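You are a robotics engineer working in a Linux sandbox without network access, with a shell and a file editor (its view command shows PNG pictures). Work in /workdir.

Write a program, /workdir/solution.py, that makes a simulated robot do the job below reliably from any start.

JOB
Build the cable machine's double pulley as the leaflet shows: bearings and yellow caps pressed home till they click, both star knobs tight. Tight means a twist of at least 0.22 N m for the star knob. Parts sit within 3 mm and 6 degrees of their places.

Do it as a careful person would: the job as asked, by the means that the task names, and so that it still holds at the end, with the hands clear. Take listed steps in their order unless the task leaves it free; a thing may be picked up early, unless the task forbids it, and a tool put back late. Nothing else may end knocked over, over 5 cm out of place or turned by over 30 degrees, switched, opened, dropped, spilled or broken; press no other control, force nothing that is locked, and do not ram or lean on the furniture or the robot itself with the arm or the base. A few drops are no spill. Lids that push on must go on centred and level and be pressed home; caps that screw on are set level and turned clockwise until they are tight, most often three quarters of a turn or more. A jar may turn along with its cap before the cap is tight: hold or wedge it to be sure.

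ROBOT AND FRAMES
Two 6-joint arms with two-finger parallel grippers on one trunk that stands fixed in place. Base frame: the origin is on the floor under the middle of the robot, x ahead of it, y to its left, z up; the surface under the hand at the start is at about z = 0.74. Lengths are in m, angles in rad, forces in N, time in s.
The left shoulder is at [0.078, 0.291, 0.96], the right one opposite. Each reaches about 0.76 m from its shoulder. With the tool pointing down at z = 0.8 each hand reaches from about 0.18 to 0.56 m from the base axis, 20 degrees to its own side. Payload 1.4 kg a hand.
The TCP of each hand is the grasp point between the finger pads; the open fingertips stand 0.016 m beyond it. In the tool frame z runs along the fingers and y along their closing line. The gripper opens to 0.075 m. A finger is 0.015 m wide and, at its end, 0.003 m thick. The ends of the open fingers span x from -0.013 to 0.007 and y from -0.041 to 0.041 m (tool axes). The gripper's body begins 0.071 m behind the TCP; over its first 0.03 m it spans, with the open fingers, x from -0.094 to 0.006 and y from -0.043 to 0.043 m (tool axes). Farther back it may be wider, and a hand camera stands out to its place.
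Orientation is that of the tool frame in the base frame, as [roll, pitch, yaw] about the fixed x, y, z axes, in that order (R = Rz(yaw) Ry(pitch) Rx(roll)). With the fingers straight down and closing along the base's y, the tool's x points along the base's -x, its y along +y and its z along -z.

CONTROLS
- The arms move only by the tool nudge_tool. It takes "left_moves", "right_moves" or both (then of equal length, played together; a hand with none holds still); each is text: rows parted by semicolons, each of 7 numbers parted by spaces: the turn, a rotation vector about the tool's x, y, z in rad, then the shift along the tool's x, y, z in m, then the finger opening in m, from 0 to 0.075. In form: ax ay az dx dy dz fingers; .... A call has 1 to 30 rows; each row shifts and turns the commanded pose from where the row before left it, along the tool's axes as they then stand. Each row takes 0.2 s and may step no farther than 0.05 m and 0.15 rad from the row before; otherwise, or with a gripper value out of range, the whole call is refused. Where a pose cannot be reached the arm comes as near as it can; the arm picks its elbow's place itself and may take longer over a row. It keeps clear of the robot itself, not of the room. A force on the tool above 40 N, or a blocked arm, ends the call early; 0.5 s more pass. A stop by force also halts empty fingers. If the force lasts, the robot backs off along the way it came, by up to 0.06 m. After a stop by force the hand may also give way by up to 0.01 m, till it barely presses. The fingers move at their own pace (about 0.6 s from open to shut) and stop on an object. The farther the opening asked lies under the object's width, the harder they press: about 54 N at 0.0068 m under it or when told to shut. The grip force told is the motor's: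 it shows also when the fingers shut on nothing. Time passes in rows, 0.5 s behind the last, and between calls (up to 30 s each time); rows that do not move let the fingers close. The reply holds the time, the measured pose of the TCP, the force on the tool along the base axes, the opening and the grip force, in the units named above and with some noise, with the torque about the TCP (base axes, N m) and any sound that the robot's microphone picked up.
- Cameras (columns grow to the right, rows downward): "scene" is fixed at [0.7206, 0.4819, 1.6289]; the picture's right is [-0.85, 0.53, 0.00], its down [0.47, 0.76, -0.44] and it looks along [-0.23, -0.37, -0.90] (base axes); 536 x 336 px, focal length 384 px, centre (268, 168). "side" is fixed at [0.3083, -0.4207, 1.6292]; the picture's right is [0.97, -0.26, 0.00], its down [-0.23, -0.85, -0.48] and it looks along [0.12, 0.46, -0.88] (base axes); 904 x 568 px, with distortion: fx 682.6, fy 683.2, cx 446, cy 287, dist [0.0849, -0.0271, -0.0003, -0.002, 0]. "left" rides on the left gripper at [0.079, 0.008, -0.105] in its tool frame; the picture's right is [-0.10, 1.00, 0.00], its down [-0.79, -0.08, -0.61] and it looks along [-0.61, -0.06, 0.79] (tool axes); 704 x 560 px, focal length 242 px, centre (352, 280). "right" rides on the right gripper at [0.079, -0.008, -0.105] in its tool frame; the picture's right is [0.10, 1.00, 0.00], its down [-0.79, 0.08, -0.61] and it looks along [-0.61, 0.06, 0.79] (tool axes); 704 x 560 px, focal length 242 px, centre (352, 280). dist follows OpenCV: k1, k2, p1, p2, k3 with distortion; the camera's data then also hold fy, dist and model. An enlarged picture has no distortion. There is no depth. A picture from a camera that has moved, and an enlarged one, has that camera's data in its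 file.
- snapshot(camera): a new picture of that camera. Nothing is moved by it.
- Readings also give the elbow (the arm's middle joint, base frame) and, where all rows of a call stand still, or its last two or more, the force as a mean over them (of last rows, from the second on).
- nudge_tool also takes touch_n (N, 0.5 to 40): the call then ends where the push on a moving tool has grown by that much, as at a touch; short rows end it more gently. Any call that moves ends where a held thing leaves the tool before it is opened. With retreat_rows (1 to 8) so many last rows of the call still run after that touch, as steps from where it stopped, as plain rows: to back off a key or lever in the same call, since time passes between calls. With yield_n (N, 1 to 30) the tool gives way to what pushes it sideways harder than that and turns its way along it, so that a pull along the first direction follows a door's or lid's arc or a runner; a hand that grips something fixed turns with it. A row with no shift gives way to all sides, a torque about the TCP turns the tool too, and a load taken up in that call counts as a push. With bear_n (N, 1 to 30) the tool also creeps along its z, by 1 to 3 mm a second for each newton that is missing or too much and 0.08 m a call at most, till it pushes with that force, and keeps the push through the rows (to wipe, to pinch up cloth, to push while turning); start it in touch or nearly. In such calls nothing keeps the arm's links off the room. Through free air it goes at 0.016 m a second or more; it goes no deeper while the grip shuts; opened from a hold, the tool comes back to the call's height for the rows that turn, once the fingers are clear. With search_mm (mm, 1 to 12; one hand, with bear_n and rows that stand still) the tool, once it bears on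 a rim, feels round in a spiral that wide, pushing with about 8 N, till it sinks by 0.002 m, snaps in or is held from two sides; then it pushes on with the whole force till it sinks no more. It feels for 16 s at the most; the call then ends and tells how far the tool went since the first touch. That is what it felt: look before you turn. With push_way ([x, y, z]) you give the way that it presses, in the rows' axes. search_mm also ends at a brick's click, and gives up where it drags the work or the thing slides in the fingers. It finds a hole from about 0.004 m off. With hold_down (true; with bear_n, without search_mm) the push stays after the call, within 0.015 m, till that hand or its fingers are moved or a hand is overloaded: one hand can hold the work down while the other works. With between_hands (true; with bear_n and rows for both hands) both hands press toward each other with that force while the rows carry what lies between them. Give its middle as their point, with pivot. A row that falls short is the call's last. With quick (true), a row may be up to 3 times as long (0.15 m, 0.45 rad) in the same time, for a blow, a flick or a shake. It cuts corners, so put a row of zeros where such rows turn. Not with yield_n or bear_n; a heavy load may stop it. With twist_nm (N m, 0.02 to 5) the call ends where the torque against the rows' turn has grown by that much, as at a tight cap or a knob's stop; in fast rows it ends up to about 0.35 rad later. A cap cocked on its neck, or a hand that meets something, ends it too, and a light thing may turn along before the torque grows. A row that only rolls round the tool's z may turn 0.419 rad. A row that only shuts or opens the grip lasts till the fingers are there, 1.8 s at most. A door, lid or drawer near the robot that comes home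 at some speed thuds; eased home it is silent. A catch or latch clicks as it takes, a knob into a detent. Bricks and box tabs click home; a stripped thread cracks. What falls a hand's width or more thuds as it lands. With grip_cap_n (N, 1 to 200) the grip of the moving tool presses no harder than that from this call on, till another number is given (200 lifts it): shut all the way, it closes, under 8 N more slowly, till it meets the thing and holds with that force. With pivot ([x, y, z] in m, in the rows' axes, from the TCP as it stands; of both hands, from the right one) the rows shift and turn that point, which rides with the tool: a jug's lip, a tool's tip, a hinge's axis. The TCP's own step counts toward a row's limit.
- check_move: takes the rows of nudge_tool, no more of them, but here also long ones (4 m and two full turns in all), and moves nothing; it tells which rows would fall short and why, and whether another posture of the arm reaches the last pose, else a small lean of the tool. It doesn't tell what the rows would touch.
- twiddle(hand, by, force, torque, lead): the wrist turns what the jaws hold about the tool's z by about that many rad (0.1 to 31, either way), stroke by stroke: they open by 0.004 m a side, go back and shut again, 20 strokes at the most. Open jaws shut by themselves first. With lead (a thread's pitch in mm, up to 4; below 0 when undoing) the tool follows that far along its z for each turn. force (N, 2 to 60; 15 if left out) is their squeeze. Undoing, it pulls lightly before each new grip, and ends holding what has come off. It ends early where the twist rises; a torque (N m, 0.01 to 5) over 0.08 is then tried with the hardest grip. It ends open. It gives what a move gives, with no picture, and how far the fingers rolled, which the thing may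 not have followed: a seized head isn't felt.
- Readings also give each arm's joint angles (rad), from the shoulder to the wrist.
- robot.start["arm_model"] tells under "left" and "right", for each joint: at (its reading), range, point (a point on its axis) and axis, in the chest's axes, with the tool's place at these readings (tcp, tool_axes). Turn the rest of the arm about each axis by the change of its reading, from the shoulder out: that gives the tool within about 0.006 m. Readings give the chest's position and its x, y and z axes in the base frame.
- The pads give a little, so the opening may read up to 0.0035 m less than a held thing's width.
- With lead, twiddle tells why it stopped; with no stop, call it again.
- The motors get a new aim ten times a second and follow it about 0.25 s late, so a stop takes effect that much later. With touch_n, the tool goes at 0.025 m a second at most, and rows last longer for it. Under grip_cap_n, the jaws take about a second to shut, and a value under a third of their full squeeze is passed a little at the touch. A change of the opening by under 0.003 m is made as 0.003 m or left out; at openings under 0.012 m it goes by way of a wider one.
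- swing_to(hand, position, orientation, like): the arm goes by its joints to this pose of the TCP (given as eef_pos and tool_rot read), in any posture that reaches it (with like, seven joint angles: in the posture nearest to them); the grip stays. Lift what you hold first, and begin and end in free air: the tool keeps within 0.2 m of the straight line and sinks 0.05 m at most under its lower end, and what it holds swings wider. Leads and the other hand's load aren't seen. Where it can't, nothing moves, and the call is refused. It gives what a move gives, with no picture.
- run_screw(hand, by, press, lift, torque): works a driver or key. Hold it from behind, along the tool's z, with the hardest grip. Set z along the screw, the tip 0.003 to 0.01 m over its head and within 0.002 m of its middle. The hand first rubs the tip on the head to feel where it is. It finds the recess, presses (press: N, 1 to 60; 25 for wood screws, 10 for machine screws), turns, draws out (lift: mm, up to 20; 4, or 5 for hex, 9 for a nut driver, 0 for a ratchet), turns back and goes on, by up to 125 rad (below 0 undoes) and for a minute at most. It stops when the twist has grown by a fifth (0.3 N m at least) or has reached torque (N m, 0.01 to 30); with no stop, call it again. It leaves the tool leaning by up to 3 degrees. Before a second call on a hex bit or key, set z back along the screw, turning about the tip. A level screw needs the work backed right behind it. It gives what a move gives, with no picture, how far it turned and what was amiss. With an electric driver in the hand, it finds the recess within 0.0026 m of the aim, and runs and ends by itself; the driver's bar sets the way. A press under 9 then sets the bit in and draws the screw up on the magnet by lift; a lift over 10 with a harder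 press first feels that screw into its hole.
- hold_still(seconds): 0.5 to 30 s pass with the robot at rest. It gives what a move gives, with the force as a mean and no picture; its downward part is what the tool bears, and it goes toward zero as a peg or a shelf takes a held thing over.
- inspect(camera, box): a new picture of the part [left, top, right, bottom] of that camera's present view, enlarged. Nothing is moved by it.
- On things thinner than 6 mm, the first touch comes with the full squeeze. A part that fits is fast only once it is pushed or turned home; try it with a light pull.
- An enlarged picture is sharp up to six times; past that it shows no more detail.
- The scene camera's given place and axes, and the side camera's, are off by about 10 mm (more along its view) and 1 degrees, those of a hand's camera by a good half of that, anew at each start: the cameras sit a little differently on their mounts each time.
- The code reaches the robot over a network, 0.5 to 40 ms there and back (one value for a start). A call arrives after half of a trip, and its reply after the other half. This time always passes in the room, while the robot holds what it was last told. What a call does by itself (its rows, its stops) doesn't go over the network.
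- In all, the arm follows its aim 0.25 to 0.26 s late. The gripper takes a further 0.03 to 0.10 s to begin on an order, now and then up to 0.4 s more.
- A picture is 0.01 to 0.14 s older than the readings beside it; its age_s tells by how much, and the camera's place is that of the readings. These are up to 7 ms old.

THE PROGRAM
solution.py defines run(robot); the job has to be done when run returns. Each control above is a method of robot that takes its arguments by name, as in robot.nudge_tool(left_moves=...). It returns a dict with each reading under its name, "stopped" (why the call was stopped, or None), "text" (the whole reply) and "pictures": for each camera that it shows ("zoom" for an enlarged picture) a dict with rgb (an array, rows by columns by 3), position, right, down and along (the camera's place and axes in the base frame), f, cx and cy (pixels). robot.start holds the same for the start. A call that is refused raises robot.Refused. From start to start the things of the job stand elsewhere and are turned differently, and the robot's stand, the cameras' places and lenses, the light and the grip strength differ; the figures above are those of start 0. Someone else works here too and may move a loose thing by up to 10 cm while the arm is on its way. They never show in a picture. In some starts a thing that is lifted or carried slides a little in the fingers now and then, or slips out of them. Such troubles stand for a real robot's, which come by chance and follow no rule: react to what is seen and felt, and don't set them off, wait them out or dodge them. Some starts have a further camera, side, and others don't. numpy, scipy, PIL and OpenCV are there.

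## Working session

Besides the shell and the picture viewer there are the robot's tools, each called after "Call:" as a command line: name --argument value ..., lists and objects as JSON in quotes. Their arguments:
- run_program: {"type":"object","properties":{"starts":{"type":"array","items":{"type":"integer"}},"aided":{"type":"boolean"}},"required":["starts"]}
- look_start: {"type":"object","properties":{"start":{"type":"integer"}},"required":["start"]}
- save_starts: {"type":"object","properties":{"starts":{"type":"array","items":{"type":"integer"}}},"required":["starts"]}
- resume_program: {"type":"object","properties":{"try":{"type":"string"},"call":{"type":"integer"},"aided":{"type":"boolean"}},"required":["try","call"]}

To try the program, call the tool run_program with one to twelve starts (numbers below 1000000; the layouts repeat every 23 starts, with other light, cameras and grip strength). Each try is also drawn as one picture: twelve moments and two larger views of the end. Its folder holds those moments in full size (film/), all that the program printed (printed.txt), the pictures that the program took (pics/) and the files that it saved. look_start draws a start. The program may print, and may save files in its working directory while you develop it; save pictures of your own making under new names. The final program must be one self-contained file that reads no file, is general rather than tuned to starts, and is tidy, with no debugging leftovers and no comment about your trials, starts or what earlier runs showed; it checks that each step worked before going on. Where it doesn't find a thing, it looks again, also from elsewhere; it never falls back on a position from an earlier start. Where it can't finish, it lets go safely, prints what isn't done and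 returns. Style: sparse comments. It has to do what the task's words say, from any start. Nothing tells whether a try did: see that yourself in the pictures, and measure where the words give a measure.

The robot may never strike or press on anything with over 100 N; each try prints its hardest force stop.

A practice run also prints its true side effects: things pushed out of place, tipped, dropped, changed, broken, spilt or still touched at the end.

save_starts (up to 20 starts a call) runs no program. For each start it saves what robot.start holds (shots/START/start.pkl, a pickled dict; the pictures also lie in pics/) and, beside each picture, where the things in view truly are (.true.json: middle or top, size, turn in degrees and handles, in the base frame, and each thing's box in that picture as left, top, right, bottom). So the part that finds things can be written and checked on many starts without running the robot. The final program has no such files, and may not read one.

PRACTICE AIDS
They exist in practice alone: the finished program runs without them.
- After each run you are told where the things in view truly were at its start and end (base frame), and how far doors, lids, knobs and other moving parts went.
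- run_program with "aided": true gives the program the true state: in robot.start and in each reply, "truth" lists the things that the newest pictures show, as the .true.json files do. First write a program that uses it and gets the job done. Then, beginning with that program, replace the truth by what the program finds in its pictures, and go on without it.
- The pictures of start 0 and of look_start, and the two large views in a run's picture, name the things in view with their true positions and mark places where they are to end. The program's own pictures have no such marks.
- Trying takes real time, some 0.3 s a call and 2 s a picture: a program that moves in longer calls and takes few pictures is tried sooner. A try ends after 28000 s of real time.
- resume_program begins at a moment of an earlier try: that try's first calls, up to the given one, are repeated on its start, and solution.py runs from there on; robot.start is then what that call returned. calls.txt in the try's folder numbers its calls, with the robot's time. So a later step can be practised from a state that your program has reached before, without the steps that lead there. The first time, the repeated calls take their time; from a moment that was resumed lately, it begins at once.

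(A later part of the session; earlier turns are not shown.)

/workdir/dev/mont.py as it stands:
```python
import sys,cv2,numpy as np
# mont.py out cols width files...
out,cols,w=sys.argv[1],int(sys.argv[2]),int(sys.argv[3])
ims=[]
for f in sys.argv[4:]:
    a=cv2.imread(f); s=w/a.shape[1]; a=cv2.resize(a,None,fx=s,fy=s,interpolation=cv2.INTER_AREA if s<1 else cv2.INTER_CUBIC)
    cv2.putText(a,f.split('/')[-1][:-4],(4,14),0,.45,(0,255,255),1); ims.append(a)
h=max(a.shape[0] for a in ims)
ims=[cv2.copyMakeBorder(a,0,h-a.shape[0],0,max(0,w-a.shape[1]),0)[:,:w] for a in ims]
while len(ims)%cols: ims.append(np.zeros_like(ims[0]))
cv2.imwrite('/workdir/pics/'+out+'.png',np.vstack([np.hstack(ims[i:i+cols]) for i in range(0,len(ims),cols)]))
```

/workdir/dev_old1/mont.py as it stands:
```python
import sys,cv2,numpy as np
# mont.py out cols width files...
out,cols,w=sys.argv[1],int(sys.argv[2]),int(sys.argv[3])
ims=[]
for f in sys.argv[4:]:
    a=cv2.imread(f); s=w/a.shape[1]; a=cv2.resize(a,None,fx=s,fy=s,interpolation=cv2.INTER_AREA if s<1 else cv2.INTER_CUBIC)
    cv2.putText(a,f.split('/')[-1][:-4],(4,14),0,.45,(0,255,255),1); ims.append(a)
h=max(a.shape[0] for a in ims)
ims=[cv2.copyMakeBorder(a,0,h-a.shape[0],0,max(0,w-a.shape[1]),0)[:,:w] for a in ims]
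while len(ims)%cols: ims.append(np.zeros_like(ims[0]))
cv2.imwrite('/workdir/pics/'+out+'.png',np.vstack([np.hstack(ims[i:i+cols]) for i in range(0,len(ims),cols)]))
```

```bash
cd /workdir/dev; cat p4_table.py; cat hooks.py; cat e6.py; cat mk.sh
```

```text
# ---------------------------------------------------------------- things

def column(r, z0, z1, x=0.0):
    a = np.linspace(0, 2 * np.pi, max(10, int(r * 1200)), endpoint=False)
    return np.array([[x + r * np.cos(t), r * np.sin(t), z] for t in a for z in np.linspace(z1, z0, 2 + int((z1 - z0) / 0.007))])


def sheet(z):
    return np.array([[x, y, z] for x in np.linspace(-HALF_LENGTH, HALF_LENGTH, 32) for y in np.linspace(-HALF_WIDTH, HALF_WIDTH, 5)])


def squares(radius, step):
    a = np.arange(-radius, radius + step / 2, step)
    return np.array([[x, y, 0] for x in a for y in a])


class Kind:
    """A kind of part: its edge model, its number, its size in mm, where it is gripped and its weight in N."""

    def __init__(self, name, shape, count, radius, height, grip_height, width=None, weight=0.0, points=None):
        self.name, self.shape, self.count, self.weight = name, shape, count, weight
        self.radius, self.height = radius * MM, height * MM
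        self.grip_height, self.width = grip_height * MM, (width or 2 * radius) * MM
        self.points = column(self.radius, 0, self.height) if points is None else points
        self.solids = shape(UP)[1]

    def poses(self, T):
        """T and the turns of it that may fit better."""
        return turned(T, 0.53, 0.13) if self is KNOB else turned(T, 0.1, 0.03) if self is COVER else [T]


SPACER = Kind('spacer', spacer_shape, 4, 9.5, 8, 0)
SHEAVE = Kind('sheave', sheave_shape, 2, 29, 18, 0, weight=0.5)
BEARING = Kind('bearing', bearing_shape, 2, 15, 9, 0, weight=0.3)
SLEEVE = Kind('sleeve', sleeve_shape, 3, 8, 35, 22)
KNOB = Kind('star knob', knob_shape, 2, 19.8, 24, 12.5, 39, 0.3)
CAP = Kind('cap', cap_shape, 3, 7.45, 13.5, 2)
COVER = Kind('cover plate', cover_shape, 1, 96, 5, 0, 56, 3.9, sheet(5 * MM))
PLATE = Kind('axle plate', plate_shape, 1, 96, 60, 36, 8, 4.4, np.vstack(
    [sheet(PLATE_TOP)] + [column(5 * MM, 0, AXLE_TOP, x) for x in AXLES] + [column(4 * MM, 0, POST_TOP, x) for x in POSTS]))
LEAFLET = Kind('leaflet', leaflet_shape, 1, 210, 259, 0, points=np.array(
    [up * LEAFLET_TOP + [0, y, 0] for up in np.linspace(0, 1, 21) for y in np.linspace(-0.21, 0.21, 29)]))
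BLOCKS = Kind('blocks', cover_shape, 1, 96, 14, 0, points=sheet(14 * MM))

# The leaflet's steps: the part, its post, and the height of its underside when it is home.
STEPS = [(kind, x, seat * MM) for kind, posts, seat in (
    (SPACER, AXLES, 4), (SHEAVE, AXLES, 12), (BEARING, AXLES, 21), (SPACER, AXLES, 30), (SLEEVE, POSTS, 4),
    (COVER, (0.0,), 39), (KNOB, AXLES, 44), (CAP, POSTS, 44)) for x in posts]


class Thing:
    def __init__(self, kind, T, propped=False):
        self.kind, self.T, self.propped = kind, T, propped

    def points(self):
        return apply(self.T, self.kind.points)


def assembly(mounted, hiding=()):
    """The axle plate's shape with the parts on it; those on top add their edges, the hiding ones never."""
    def shape(eye):
        edges, solids = plate_shape(eye)
        for part in (*mounted, *hiding):
            back = inv(part.T)
            solids += [lambda P, margin, back=back, contains=contains: contains(apply(back, P), margin) for contains in part.kind.solids]
            if part in mounted and part.kind in (COVER, KNOB, CAP):
                E = np.vstack(part.kind.shape(apply(back, eye))[0][:-5 if part.kind is COVER else None])[::1 if part.kind is COVER else 4]
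                edges.append(np.c_[apply(part.T, E[:, :3]), E[:, 3:6] @ back[:3, :3], E[:, 6:9] @ back[:3, :3], E[:, 9:]])
        return edges, solids
    return shape


LENS = np.array([0.084, 0.0, -0.111])
HULL = np.array([LENS, TIP] + [[x, y, z] for x in (-0.094, -0.044, 0.006) for y in (-0.046, 0.046) for z in (-0.071, -0.12, -0.17)]
                + [[x, y, -0.03] for x in (-0.044, 0.006) for y in (-0.046, 0.046)])


def off_deck(P):
    """How far a place on the table is from the robot's deck."""
    return np.maximum(P[..., 0] - 0.17, np.abs(P[..., 1]) - 0.43)


def deck_room(T):
    """Room between the hand and the zone round the robot's deck that it keeps out of."""
    P = apply(T, HULL)
    out = np.c_[P[:, 0] - 0.17, np.abs(P[:, 1]) - 0.43, P[:, 2] - 0.86]
    return np.min(norm(np.maximum(out, 0)) + np.minimum(out.max(1), 0) - 0.028 * (np.arange(len(P)) == 0)) - 0.014


def clearance(T, opening, obstacles):
    """Room between the hand with its camera and the obstacle points, the deck and, for its rear, the table."""
    P = apply(inv(T), obstacles[norm(obstacles - T[:3, 3]) < 0.3])
    return min(hand_distance(P, opening).min(initial=1), norm(P - LENS).min(initial=1) - 0.028, deck_room(T),
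               apply(T, HULL[HULL[:, 2] < 0])[:, 2].min() - TABLE - 0.02)


def strain(q):
    """The cost of working with the elbow nearly straight."""
    return 3 * max(0.0, 1.0 - q[2])


def gripping(point, yaw, tilt, reach_in=None):
    """The tool pose with the fingers' low corner level with a point and their pads beside it."""
    R, back = facing(yaw, tilt), max(0.0, -np.sin(tilt))
    reach_in = 0.0048 * np.cos(2 * tilt) + 0.01 * back if reach_in is None else reach_in
    return pose(R, point - rz(yaw) @ [reach_in, 0, -0.01 * back] - R @ TIP)


class Grasp:
    """A way to grip a thing; yaw counts from the thing's own heading."""

    def __init__(self, arm, thing, yaw, tilt):
        self.arm, self.thing, self.yaw, self.tilt = arm, thing, yaw, tilt
        kind = thing.kind
        self.by_holes = kind is COVER and abs(np.sin(yaw)) > 0.7
        self.width, self.height = (0.0713, 0.001) if self.by_holes else (kind.width, kind.grip_height - 0.005 * thing.propped)
        self.over = kind.height - self.height + 0.007
        self.gape = min(OPEN, self.width + 0.012)

    def tool(self, lift=0.0, T=None):
        T = self.thing.T if T is None else T
        return gripping(T[:3, 3] + UP * (self.height + lift), heading(T) + self.yaw, self.tilt)

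    def short(self):
        """How far the fingertips still are above their place."""
        return apply(self.arm.tool(), TIP)[2] - apply(self.tool(), TIP)[2]

    def cost(self, obstacles, T=None, least_bend=0.0):
        """How awkward this grip is with the thing at T; infinite where it cannot be made."""
        low, high = self.tool(0, T), self.tool(0.035, T)
        q = self.arm.solve(low, 0.05)
        if q is None or q[2] < least_bend or self.arm.solve(high, 0.02) is None:
            return np.inf
        room = min(clearance(at, opening, obstacles)
                   for at, opening in ((low, self.width), (low, self.gape), (high, self.gape)))
        if room < 0.003:
            return np.inf
        return 0.4 * abs(q[5]) + abs(self.tilt - 0.35) + 150 * max(0.0, 0.013 - room) + strain(q)


def locate(view, shape, poses, shifts, step, sigma):
    """The best fit of a shape among these poses and their shifts, which lie a step apart."""
    scores = np.array([view.search(shape, T, shifts, step) for T in poses])
    i, j = np.unravel_index(scores.argmax(), scores.shape)
    return view.fit(shape, shifted(poses[i], shifts[j]), sigma, [2.5 * step, 0.0012, 0.0006, 0.0004])


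def turned(T, span, step):
    """T turned about the upright through it, in steps up to a span either way."""
    return [changed(T, np.r_[0, 0, k * step, 0, 0, 0]) for k in range(-int(span / step), int(span / step) + 1)]


# ---------------------------------------------------------------- finding things

class Ground:
    """A view laid flat on the table, with the places that have the table's tint."""
    CELL, LEVEL = 0.002, 0.008
    X, Y = np.arange(-0.1, 1.0, CELL), np.arange(-1.0, 1.0, CELL)
    # How each kind stands out (in brightness, redness, yellowness), by how much at least, at what height, and its bore.
    LOOKS = {SHEAVE: ((-1, 0, -1), 0.1, 0.012, 0.016), SLEEVE: ((0, -1, -1), 0.15, 0.019, 0), CAP: ((0, 0, 1), 0.1, 0.008, 0),
             KNOB: ((-1, 0, -1), 0.1, 0.018, 0), BEARING: ((0, 2, -1), 0.08, 0.009, 0.007), SPACER: ((1, 0, -0.5), 0.05, 0.008, 0.0055)}

    def __init__(self, view, lean=0.003):
        self.view, self.sigma = view, [lean, lean, 0.3, 0.02, 0.02, 0.002]
        x, y = np.meshgrid(self.X, self.Y, indexing='ij')
        self.cells = np.dstack([x, y, np.full_like(x, TABLE + self.LEVEL)])
        r, g, b = cv2.split(np.log(sample(cv2.GaussianBlur(view.rgb, (0, 0), 1), view.project(self.cells)) + np.float32(8)))
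        self.colour = cv2.merge([(r + g + b) / 3, r - g, g - b])
        shown = view.shows(self.cells) & (norm(self.cells - view.T[:3, 3]) < 2.2 * (view.T[2, 3] - TABLE))
        self.near = np.min([norm(self.cells[..., :2] - at[:2]) for at in SHOULDER.values()], axis=0) < 0.76
        self.near &= off_deck(self.cells) > 0.01
        middle = self.colour[shown & self.near]
        warmth = middle[:, 1] + middle[:, 2]
        self.tint = np.median(middle[warmth > np.percentile(warmth, 80) - 0.08], axis=0)
        self.colour = (self.colour - self.tint) * shown[..., None]
        self.top = shown & (norm(self.colour[..., 1:]) < 0.1) & (self.colour[..., 0] > -1)

    @classmethod
    def cell(cls, P):
        return tuple(np.clip(np.round((P[..., k] - axis[0]) / cls.CELL).astype(int), 0, len(axis) - 1)
                     for k, axis in enumerate((cls.X, cls.Y)))

    def response(self, look, distance, reach, sectors=1):
        """How well a patch, given by the distance from its edge, stands out from the table on nearly all sides."""
        a = np.arange(-int(reach / self.CELL), int(reach / self.CELL) + 1) * self.CELL
        x, y = np.meshgrid(a, a, indexing='ij')
        d, sector = distance(x, y), (np.arctan2(y, x) + 4) // (2 * np.pi / sectors) % sectors

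        def mean(image, where):
            return cv2.filter2D(np.float32(image), -1, np.float32(where / where.sum()))

        image, on_top = self.colour @ np.float32(look), mean(self.top, (d > 0.008) & (d < 0.024)) > 0.35
        contrast = [mean(image, (d < 0) & (sector == k)) - mean(image, (d > 0.002) & (d < 0.01) & (sector == k)) for k in range(sectors)]
        return np.sort(contrast, axis=0)[sectors // 6] * (on_top & self.near)

    def best_spots(self, response, least, radius, known):
        """The peaks of a response, strongest first, that no known thing accounts for."""
        size = 2 * int(radius / self.CELL) + 1
        peaks = (response >= cv2.dilate(response, np.ones((size, size), np.uint8))) & (response > least)
        return sorted(map(tuple, np.argwhere(peaks & ~self.taken(known, 2))), key=lambda spot: -response[spot])

    def taken(self, things, border):
        """The cells that show these things."""
        mask = np.zeros(self.top.shape, np.uint8)
        for thing in things:
            image = np.array([self.view.along_ray(p, self.LEVEL) for p in thing.points()])
            hull = cv2.convexHull(np.int32(self.cell(image)).T[:, ::-1].copy())
            cv2.fillConvexPoly(mask, hull, 1)
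            cv2.polylines(mask, [hull], True, 1, 2 * border + 1)
        return mask > 0

    def slabs(self, shape, height, red_height, known, like=0.0):
        """Good fits of a plate's shape at the red patches, with headings near a given one."""
        def slab_at(yaw):
            c, s = np.cos(yaw), np.sin(yaw)
            return lambda x, y: np.maximum(np.abs(c * x + s * y) - HALF_LENGTH, np.abs(c * y - s * x) - HALF_WIDTH)

        yaws, matches = like + np.radians(np.arange(-90, 90, 6)), []
        responses = np.array([self.response((0, 1, 0), slab_at(yaw), 0.125) for yaw in yaws])
        for spot in self.best_spots(responses.max(0), 0.1, 0.03, known)[:4]:
            T = on_table(*self.view.along_ray(self.cells[spot], red_height)[:2], yaws[responses[:, spot[0], spot[1]].argmax()], height)
            match = locate(self.view, shape, turned(T, 0.11, 0.025), squares(0.026, 0.002), 0.002, self.sigma)
            log('   slab', f1(match.T[:2, 3]), 'r %.2f q %.2f n %d' % (responses.max(0)[spot], match.quality, match.count))
            if match.quality > 0.45 and match.count > 60:
                matches.append(Match(on_table(*match.T[:2, 3], heading(match.T), height), quality=match.quality))
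        return matches

    def leaflet(self, cover):
        """The leaflet, which stands behind the cover."""
        yaw = heading(cover.T) + np.pi / 2
        yaw += np.pi * (rz(yaw)[:2, 0] @ cover.T[:2, 3] < 0)
        poses = turned(on_table(*cover.T[:2, 3], yaw) @ pose(p=(0.12, 0, 0)), 0.3, 0.02)
        shifts = np.array([[x, y, 0] for x in np.arange(-0.12, 0.14, 0.004) for y in np.arange(-0.28, 0.28, 0.004)]) @ rz(yaw).T
        match = locate(self.view, leaflet_shape, poses, shifts, 0.004, [0.03, 0.03, 0.1, 0.02, 0.02, 0.003])
        log('   leaflet', f1(change(match.T, cover.T)), 'q %.2f n %d' % (match.quality, match.count))
        return [Thing(LEAFLET, match.T)] if match.quality > 0.4 else []

    def small_things(self, counts, known, least_quality):
        """So many small parts of each kind at the most, besides the known things."""
        found = []
        for kind, (look, least, height, bore) in self.LOOKS.items():
            if not counts.get(kind):
                continue
            middle, matches = (kind.radius + (bore or -kind.radius)) / 2, []
            response = self.response(look, lambda x, y: np.abs(np.hypot(x, y) - middle) + middle - kind.radius, kind.radius + 0.025, 6)
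            for spot in self.best_spots(response, least, kind.radius + 0.004, known + found)[:counts[kind] + 10]:
                poses = kind.poses(on_table(*self.view.along_ray(self.cells[spot], height)[:2]))
                match = locate(self.view, kind.shape, poses, squares(0.006 + 0.3 * kind.height, 0.001), 0.001, self.sigma)
                if match.quality > 0.4: log('   cand', kind.name, f1(match.T[:2, 3]), 'r %.2f q %.2f n %d' % (response[spot], match.quality, match.count))
                if match.quality > least_quality and match.count > 35:
                    matches.append((match.quality + min(0.6, response[spot]),
                                    Thing(kind, on_table(*match.T[:2, 3], heading(match.T) if kind is KNOB else 0))))
            for score, thing in sorted(matches, key=lambda entry: -entry[0]):
                alike = [other for other in known + found if other.kind is kind]
                if (score > 0.8 and sum(other.kind is kind for other in found) < counts[kind]
                        and all(norm(other.T[:2, 3] - thing.T[:2, 3]) > (0.015 if other in found else 0.03) for other in alike)):
                    found.append(thing)
        return found


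# ================= development hooks
import pickle, time, sys, re, base64, traceback
np.set_printoptions(precision=4, suppress=True, linewidth=170)
LOG = []; PICS = []; CALLS = [0]; T0 = time.time()
def f1(v, k=1e3): return '[' + ' '.join('%.1f' % x for x in np.ravel(v) * k) + ']'
_out = open('out.txt', 'w')
def log(*a):
    print('%d/%d' % (CALLS[0], len(PICS)), *a, file=_out); _out.flush()
class Counting:
    def __init__(s, r): s.r = r; s.start = r.start; s.Refused = r.Refused; s.time = 0
    def __getattr__(s, k):
        def f(**kw):
            try: r = getattr(s.r, k)(**kw)
            except s.Refused as e: log('   ! REFUSED', k, str(e)[:200]); raise
            finally: CALLS[0] += 1
            s.time = r.get('time', s.time)
            if k in ('nudge_tool', 'swing_to', 'twiddle'):
                extra = [l for l in r['text'].split('\n') if not re.match(r'(time|chest|stops so far|(left|right)(_| joints allow))', l)]
                if extra: log('   !', ' | '.join(extra)[:260])
            return r
        return f
_play = Arm.play
def _logged(self, aims, openings=None, **o):
    q0, a0 = self.q.copy(), self.aim.copy()
    try: _play(self, aims, openings, **o)
    finally:
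        LOG.append(dict(side=self.side, q0=q0, a0=a0, aims=np.array(aims), q=self.q.copy(), w=self.width, g=self.opening, wrench=self.wrench, by=sys._getframe(1).f_code.co_name, call=CALLS[0], tool=self.tool()))
Arm.play = _logged
_photograph = photograph
def photograph(robot, camera, T, at=None, zoom=1.0):
    v = _photograph(robot, camera, T, at, zoom); v.no = len(PICS)
    PICS.append(dict(side=camera, f=v.f, centre=v.centre, T=v.T, fits=[], call=CALLS[0]))
    cv2.imwrite('v%03d.jpg' % v.no, v.rgb[:, :, ::-1], [1, 97])
    return v
_panorama = panorama
def panorama(robot, camera, T, n):
    v = _panorama(robot, camera, T, n); v.no = len(PICS)
    PICS.append(dict(side=camera, f=v.f, centre=v.centre, T=v.T, fits=[], call=CALLS[0], panorama=n))
    cv2.imwrite('v%03d.jpg' % v.no, v.rgb[:, :, ::-1], [1, 97])
    return v
_assembly = assembly
def assembly(mounted, hiding=()):
    s = _assembly(mounted, hiding); s.__name__ = 'assembly'; s.parts = [[(p.kind.name, p.T) for p in g] for g in (mounted, hiding)]
    return s
_fit = View.fit
_names = lambda solids: next((k.name for k in NAMES.values() if k.solids is solids), None)
def _fitted(self, shape, T, sigma, reaches, prior=None, slack=0.2 * MM):
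    m = _fit(self, shape, T, sigma, reaches, prior, slack)
    if hasattr(self, 'no'): PICS[self.no]['fits'].append(dict(shape=shape.__name__, parts=getattr(shape, 'parts', None), T0=T, T=m.T, quality=m.quality, count=m.count, sigma=sigma, reaches=reaches, screens=[(T, _names(s)) for T, s in self.screens], cam=self.T, hand=self.hand))
    return m
View.fit = _fitted
NAMES = {'axle spacer': SPACER, 'cable sheave': SHEAVE, 'ball bearing': BEARING, 'guard sleeve': SLEEVE, 'star knob': KNOB, 'post cap': CAP, 'cover plate': COVER, 'axle plate': PLATE}
class _Pickler(pickle.Pickler):
    def persistent_id(s, o):
        if isinstance(o, Kind): return ('kind', o.name)
        if isinstance(o, Counting): return ('robot', 0)
        if isinstance(o, type) and globals().get(o.__name__) is o and o.__module__ == Job.__module__: return ('class', o.__name__)
def checkpoint(job):
    log('CHECKPOINT', len(job.mounted), 'sim %.0f real %.0f cpu %.0f' % (job.robot.time, time.time() - T0, time.process_time()))
    with open('cp%04d.pkl' % CALLS[0], 'wb') as f: _Pickler(f).dump((CALLS[0], job, job.robot.start['pictures']))
    dump()
def restore(robot, paths):
    class U(pickle.Unpickler):
        def persistent_load(s, p): return robot if p[0] == 'robot' else globals()[p[1]] if p[0] == 'class' else next(k for k in NAMES.values() if k.name == p[1])
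    options = [U(open(p, 'rb')).load() for p in paths]
    CALLS[0], job, pictures = min(options, key=lambda o: sum(norm(fk(a.side, a.q)[:3, 3] - robot.start[a.side + '_eef_pos']) for a in o[1].arms))
    robot.start = dict(robot.start, pictures=pictures)
    return job
def dump(): pickle.dump(dict(LOG=LOG, PICS=PICS), open('log.pkl', 'wb'))
def from_truth(job):
    T = job.robot.snapshot(camera='scene')['truth'] + job.robot.start['truth']; out = []
    for t in T:
        k = NAMES[t['name']]; c = t['centre']
        if not any(o.kind is k and norm(o.T[:2, 3] - c[:2]) < .005 for o in out):
            out.append(Thing(k, on_table(c[0], c[1], np.radians(t['yaw']) if k in (PLATE, COVER, KNOB) else 0, .014 if k is COVER else 0)))
    job.plate = [o for o in out if o.kind is PLATE][0]; job.loose = [o for o in out if o.kind is not PLATE]
RESUME=[]
STEP_SET={}
def run(robot):
  robot=Counting(robot)
  try:
    sel=STEP_SET.get(round(robot.start['left_eef_pos'][0],2))
    if sel:
        STEPS[:]=[STEPS[i] for i in sel]+[s for i,s in enumerate(STEPS) if i not in sel]
        _m=Job.mount
        def m(s,*a):
            if len(s.mounted)>=len(sel): s.finish();raise KeyError('enough')
            _m(s,*a)
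        Job.mount=m
    if RESUME:
        job=restore(robot,RESUME)
        try:
            for step in STEPS[len(job.mounted):]: checkpoint(job);job.mount(*step)
        except Failed as e: log('FAILED',e)
    else: job=Job(robot)
    work(job,robot)
    log('END',len(job.mounted),'sim %.0f real %.0f cpu %.0f' % (robot.time, time.time() - T0, time.process_time()))
  except Exception:
    log('CRASH',traceback.format_exc()[-1200:]);print('CRASH')
  finally: dump()
#!/bin/bash
# mk.sh [experiment files]: builds solution.py
cd /workdir/dev; cat $(ls p[1-9]_*.py) "$@" > ../solution.py; python3 -m py_compile ../solution.py && wc -l ../solution.py
```

```bash
cd /workdir; head -60 runs/022_start19/out.txt | cut -c1-220; ls runs/022_start19 runs/022_start19/pics | head -40
```

```text
13/1    slab [591.1 115.2] r 0.38 q 0.56 n 256
13/1    slab [490.1 80.3] r 0.27 q 0.50 n 228
13/1    slab [738.9 -51.2] r 0.18 q 0.21 n 97
13/1    slab [736.1 68.9] r 0.16 q 0.21 n 95
17/3 plate left q 0.22 n 94 [12.7 7.8 -121.3 -27.0 -4.2 -5.6]
21/5 plate left q 0.15 n 62 [8.8 11.2 -209.7 -12.4 27.2 -3.0]
25/7 plate left q 0.29 n 94 [36.3 -21.2 17.4 30.0 5.7 4.1]
29/9 plate left q 0.29 n 109 [-0.8 -64.6 6.9 24.5 8.3 6.5]
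33/11 plate left q 0.24 n 100 [-6.6 14.2 -308.3 -32.4 -6.5 0.6]
37/13 plate left q 0.25 n 111 [-5.3 -77.8 24.7 25.4 9.9 3.5]
41/15 plate left q 0.32 n 111 [24.1 -3.2 -265.7 -36.0 -1.2 1.4]
41/15 FAILED the left camera does not find the axle plate ['survey', 'find_plate', 'calibrate']
52/16    slab [591.1 115.2] r 0.38 q 0.56 n 253
52/16    slab [490.1 80.3] r 0.28 q 0.51 n 231
52/16    slab [738.9 -51.2] r 0.17 q 0.21 n 97
52/16    slab [736.2 69.5] r 0.15 q 0.26 n 119
56/18 plate left q 0.23 n 99 [-10.3 23.0 -319.9 -22.7 -7.4 -4.6]
60/20 plate left q 0.23 n 99 [28.1 -22.9 -300.5 -36.5 35.7 0.2]
64/22 plate left q 0.27 n 83 [-6.3 -11.8 -36.4 34.2 16.2 3.1]
68/24 plate left q 0.26 n 100 [10.7 -47.2 13.2 37.2 8.6 -1.6]
72/26 plate left q 0.22 n 94 [19.7 13.5 22.3 -26.0 22.9 -0.8]
76/28 plate left q 0.25 n 110 [-8.2 -84.9 21.9 26.9 9.1 2.5]
80/30 plate left q 0.27 n 95 [10.0 -10.7 -309.9 -32.2 -4.6 -1.2]
80/30 FAILED the left camera does not find the axle plate ['survey', 'find_plate', 'calibrate']
91/31    slab [591.1 115.2] r 0.38 q 0.56 n 254
91/31    slab [490.1 80.3] r 0.28 q 0.50 n 229
91/31    slab [738.9 -51.3] r 0.17 q 0.22 n 100
91/31    slab [736.2 69.5] r 0.15 q 0.24 n 107
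95/33 plate left q 0.24 n 102 [-3.0 -7.6 -264.4 -24.1 -3.8 -1.4]
99/35 plate left q 0.25 n 92 [1.3 -53.1 -3.8 16.2 -6.2 8.0]
103/37 plate left q 0.25 n 93 [-11.7 12.2 264.0 -19.9 14.9 -3.4]
107/39 plate left q 0.26 n 100 [13.4 -45.9 16.8 36.0 8.4 -0.5]
111/41 plate left q 0.24 n 101 [0.9 11.5 -297.7 -32.8 -4.1 1.4]
115/43 plate left q 0.26 n 115 [7.4 -54.5 26.3 20.2 8.1 8.6]
119/45 plate left q 0.29 n 95 [29.1 6.0 -271.5 -37.2 -0.2 3.0]
119/45 FAILED the left camera does not find the axle plate ['survey', 'find_plate', 'calibrate']
130/46    slab [591.1 115.2] r 0.38 q 0.55 n 251
130/46    slab [490.1 80.3] r 0.28 q 0.51 n 232
130/46    slab [738.9 -51.3] r 0.17 q 0.22 n 101
130/46    slab [736.2 69.4] r 0.15 q 0.25 n 112
134/48 plate left q 0.24 n 105 [30.4 10.8 23.3 -18.9 32.5 -4.6]
138/50 plate left q 0.26 n 98 [25.1 -51.5 17.2 17.7 6.0 10.3]
142/52 plate left q 0.24 n 77 [1.6 -31.4 -40.9 32.0 14.2 3.6]
146/54 plate left q 0.27 n 103 [8.7 -47.1 11.9 37.1 9.2 -1.6]
150/56 plate left q 0.25 n 104 [-20.3 14.4 -316.9 -32.2 -6.6 -0.3]
154/58 plate left q 0.22 n 94 [-6.1 -2.1 -282.6 -38.2 29.6 2.6]
158/60 plate left q 0.28 n 97 [21.3 -11.8 -271.9 -35.2 -1.6 1.7]
158/60 FAILED the left camera does not find the axle plate ['survey', 'find_plate', 'calibrate']
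169/61    slab [591.1 115.2] r 0.38 q 0.56 n 254
169/61    slab [490.1 80.3] r 0.28 q 0.50 n 229
169/61    slab [738.9 -51.3] r 0.17 q 0.21 n 95
169/61    slab [736.1 69.4] r 0.15 q 0.25 n 114
173/63 plate left q 0.26 n 112 [2.0 24.8 -18.4 -20.4 35.1 -2.4]
177/65 plate left q 0.19 n 84 [30.3 -19.6 -308.9 -35.8 36.4 -0.5]
181/67 plate left q 0.29 n 96 [-4.9 -72.2 -11.8 29.1 13.7 5.5]
185/69 plate left q 0.25 n 94 [13.8 -42.2 17.7 35.3 9.0 -0.1]
189/71 plate left q 0.23 n 99 [-2.7 20.0 -299.3 -32.5 -4.5 0.9]
193/73 plate left q 0.25 n 112 [-6.2 -82.2 20.8 25.8 7.8 3.1]
197/75 plate left q 0.27 n 94 [23.6 -6.1 -271.6 -35.0 -1.7 1.5]
197/75 FAILED the left camera does not find the axle plate ['survey', 'find_plate', 'calibrate']
runs/022_start19:
calls.txt
film
film.png
log.pkl
out.txt
pics
printed.txt
solution.py
v000.jpg
v001.jpg
v002.jpg
v003.jpg
v004.jpg
v005.jpg
v006.jpg
v007.jpg
v008.jpg
v009.jpg
v010.jpg
v011.jpg
v012.jpg
v013.jpg
v014.jpg
v015.jpg
v016.jpg
v017.jpg
v018.jpg
v019.jpg
v020.jpg
v021.jpg
v022.jpg
v023.jpg
v024.jpg
v025.jpg
v026.jpg
v027.jpg
v028.jpg
v029.jpg
v030.jpg
```

View /workdir/runs/022_start19/v000.jpg

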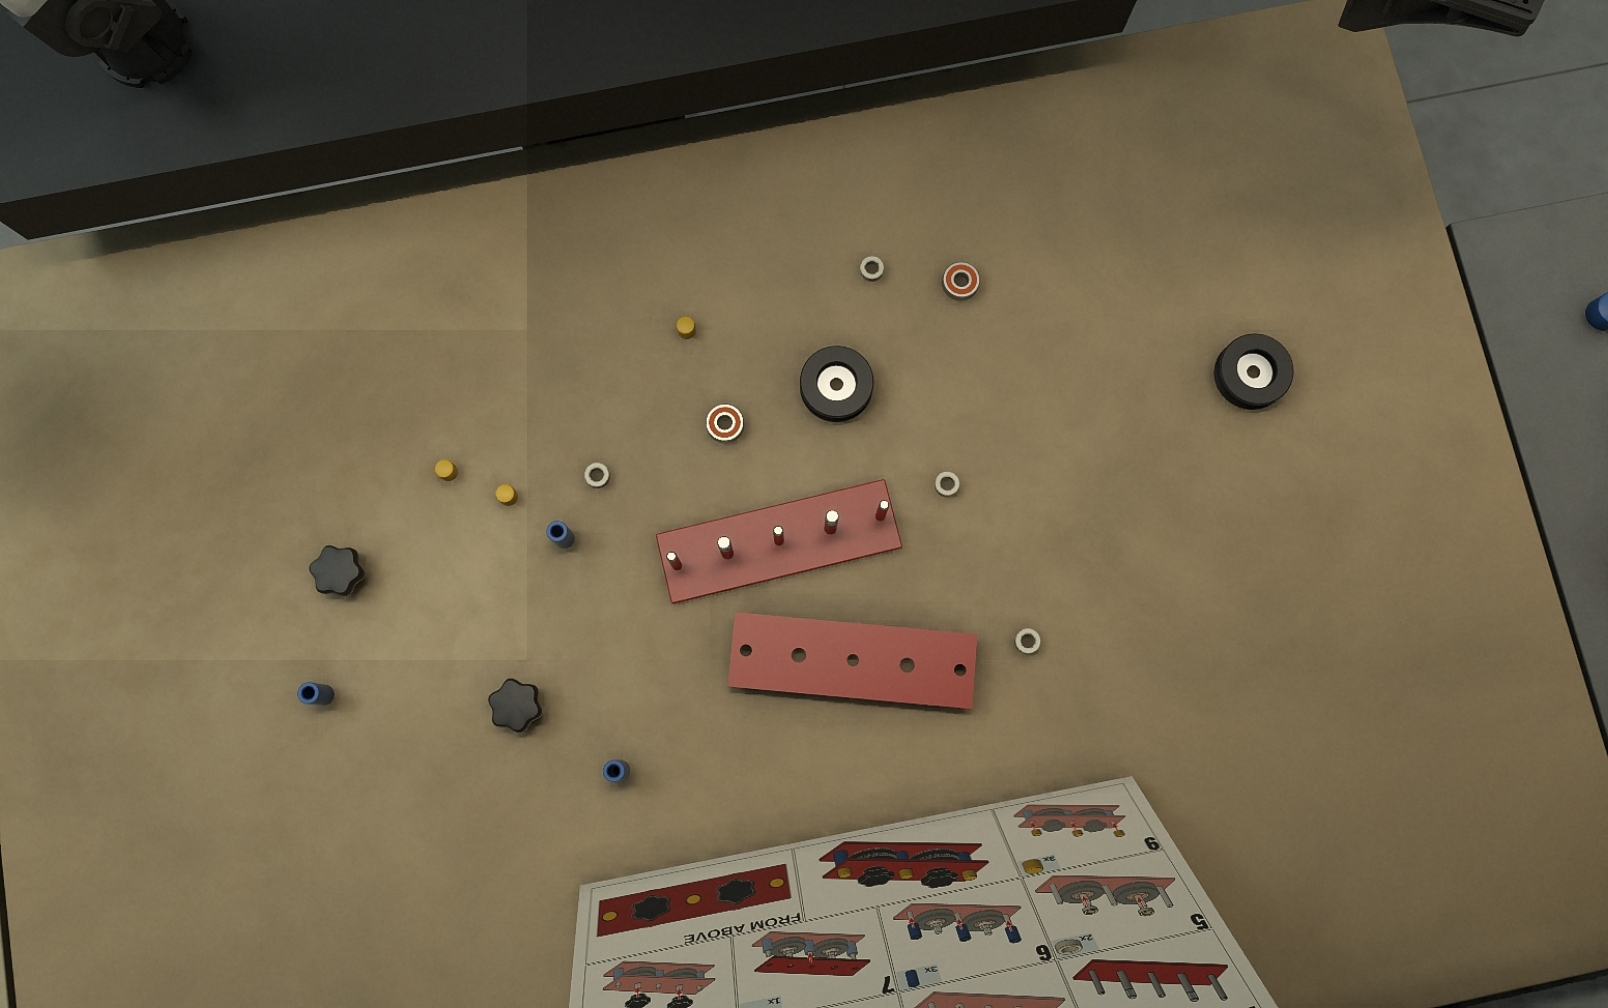

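```bash
cd /workdir; head -16 runs/022_start22/out.txt | cut -c1-220; cat dev/t4.py; ls shots; cat dev/lib.py; cat dev/sh.py
```

```text
13/1    slab [681.7 96.8] r 0.72 q 0.22 n 100
13/1    slab [555.5 61.2] r 0.64 q 0.67 n 302
13/1    slab [689.2 755.8] r 0.35 q 0.20 n 92
13/1    slab [784.5 -71.2] r 0.33 q 0.27 n 120
17/3 plate left q 0.19 n 86 [25.0 -8.5 -16.5 -18.9 35.1 1.0]
21/5 plate left q 0.41 n 184 [27.0 8.4 -37.3 -31.6 -2.9 -10.0]
25/7 plate left q 0.19 n 76 [22.0 21.7 -297.0 -30.8 3.9 -2.4]
29/9 plate left q 0.42 n 189 [19.5 -12.2 -37.2 -32.1 -2.0 -8.8]
33/11 plate left q 0.22 n 97 [38.4 -5.2 -31.8 -32.2 1.4 0.8]
37/13 plate left q 0.32 n 130 [2.5 -19.3 -2.8 -30.5 5.5 -7.2]
41/15 plate left q 0.20 n 73 [-11.2 -1.4 27.8 17.3 -7.8 -1.7]
41/15 FAILED the left camera does not find the axle plate ['survey', 'find_plate', 'calibrate']
52/16    slab [681.8 96.6] r 0.74 q 0.21 n 93
52/16    slab [555.5 61.2] r 0.65 q 0.67 n 302
52/16    slab [689.3 755.9] r 0.34 q 0.20 n 94
52/16    slab [784.5 -71.2] r 0.33 q 0.27 n 120
from lib import *
import traceback
exec(open('t3.py').read().split('runs=')[0].replace('from lib import *',''))
VERB[0]=1
class R:
    start=pickle.load(open('/workdir/shots/%s/start.pkl'%sys.argv[1][-1],'rb'))
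job=Job(R);job.views=lambda: iter([load(sys.argv[1])]);job.calibrate=lambda a:None
t=time.time();job.survey();print(time.time()-t,[(t.kind.name,f1(t.T[:2,3])) for t in job.loose+job.fixtures])
job.plate.T=on_table(.35,0,-1.57);job.loose=[t for t in job.loose if norm(t.T[:2,3]-[.35,0])>.12]
for x in AXLES: 
    a,*r=job.best_stroke(x);print(a.side,np.degrees(r),time.time()-t)
print(len(list(job.free_places(job.plate,np.radians(np.arange(0,180,15)),.022))),time.time()-t)
job.mounted=[Thing(k,pose(p=(x,0,z))) for k,x,z in STEPS];e,s=assembly(job.mounted)(np.array([.1,.1,.3]));print(np.vstack(e).shape,len(s))
0
1
10
11
2
3
4
5
6
7
8
9
import pickle,glob,json,sys,time
for _f in ('p1_core','p2_vision','p3_arm','p4_table','p5_job'):
    import os
    if os.path.exists(f'/workdir/dev/{_f}.py'): exec(compile(open(f'/workdir/dev/{_f}.py').read(),_f,'exec'))
np.set_printoptions(precision=4,suppress=True,linewidth=170)
def draw(v,shape,T,name=None,crop=False,im=None):
    im=np.ascontiguousarray(v.rgb[:,:,::-1]).copy() if im is None else im
    P,u,n,c=v.edges(shape,T)
    if len(P):
        at,s=v.peaks(u,n,c,3);ok=((s>.3)&(np.abs(at)<max(1,.0002*v.scale(T[:3,3])))).any(1)
        for p,w in zip(u,ok): cv2.circle(im,tuple(np.int32(p*16)),14,(0,255,0) if w else (255,0,255),-1,cv2.LINE_AA,4)
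        if crop:
            c=u.mean(0);r=int(np.abs(u-c).max()*1.3)+5;im=cv2.getRectSubPix(im,(2*r,2*r),tuple(c))
    if name: cv2.imwrite(name,im)
    return im
def f1(v,k=1e3): return '['+' '.join('%.1f'%x for x in np.ravel(v)*k)+']'
VERB=[0]
def log(*a):
    if VERB[0]: print(*a)
KINDS={k.name:k for k in(SPACER,SHEAVE,BEARING,SLEEVE,KNOB,CAP,COVER,PLATE)}
def pic(run,n,L=None):
    L=L or pickle.load(open(f'/workdir/runs/{run}/log.pkl','rb'))
    p=L['PICS'][n];return View(dict(rgb=cv2.imread(f'/workdir/runs/{run}/v{n:03d}.jpg')[:,:,::-1],f=p['f'],cx=p['centre'][0]+.5,cy=p['centre'][1]+.5),p['T']),p
from lib import *
# sh.py run_start cols width n n n : draws the last (or best) fit of each shape in these pictures
run=sys.argv[1];L=pickle.load(open(f'/workdir/runs/{run}/log.pkl','rb'))
KINDS={k.name:k for k in(SPACER,SHEAVE,BEARING,SLEEVE,KNOB,CAP,COVER,PLATE)}
def load(n,L=L,run=run):
    p=L['PICS'][n];v=View(dict(rgb=cv2.imread(f'/workdir/runs/{run}/v{n:03d}.jpg')[:,:,::-1],f=p['f'],cx=p['centre'][0]+.5,cy=p['centre'][1]+.5),p['T']);return v,p
def setup(v,f):
    v.T=f['cam'];v.hand=f['hand'];v.screens=[(T,KINDS[k].solids) for T,k in f['screens'] if k]
if __name__=='__main__':
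  out=[]
  for a in sys.argv[4:]:
    n=int(a.rstrip('r'));v,p=load(n);im=np.clip(v.rgb[:,:,::-1]*(110/max(v.rgb.mean(),60)),0,255).astype(np.uint8).copy();best={}
    for f in p['fits']:
        if f['shape'] not in best or f['quality']>best[f['shape']]['quality']: best[f['shape']]=f
    for k,f in best.items():
        shape=assembly(*[[Thing(KINDS[n],T) for n,T in g] for g in f['parts']]) if k=='assembly' else globals().get(k) if k!='shape' else None
        if shape and a[-1]!='r': setup(v,f);draw(v,shape,f['T'],im=im)
    cv2.imwrite(f'/tmp/{n}.png',im);out.append(f'/tmp/{n}.png')
  os.system('python3 /workdir/dev/mont.py m %s %s %s'%(sys.argv[2],sys.argv[3],' '.join(out)))
```

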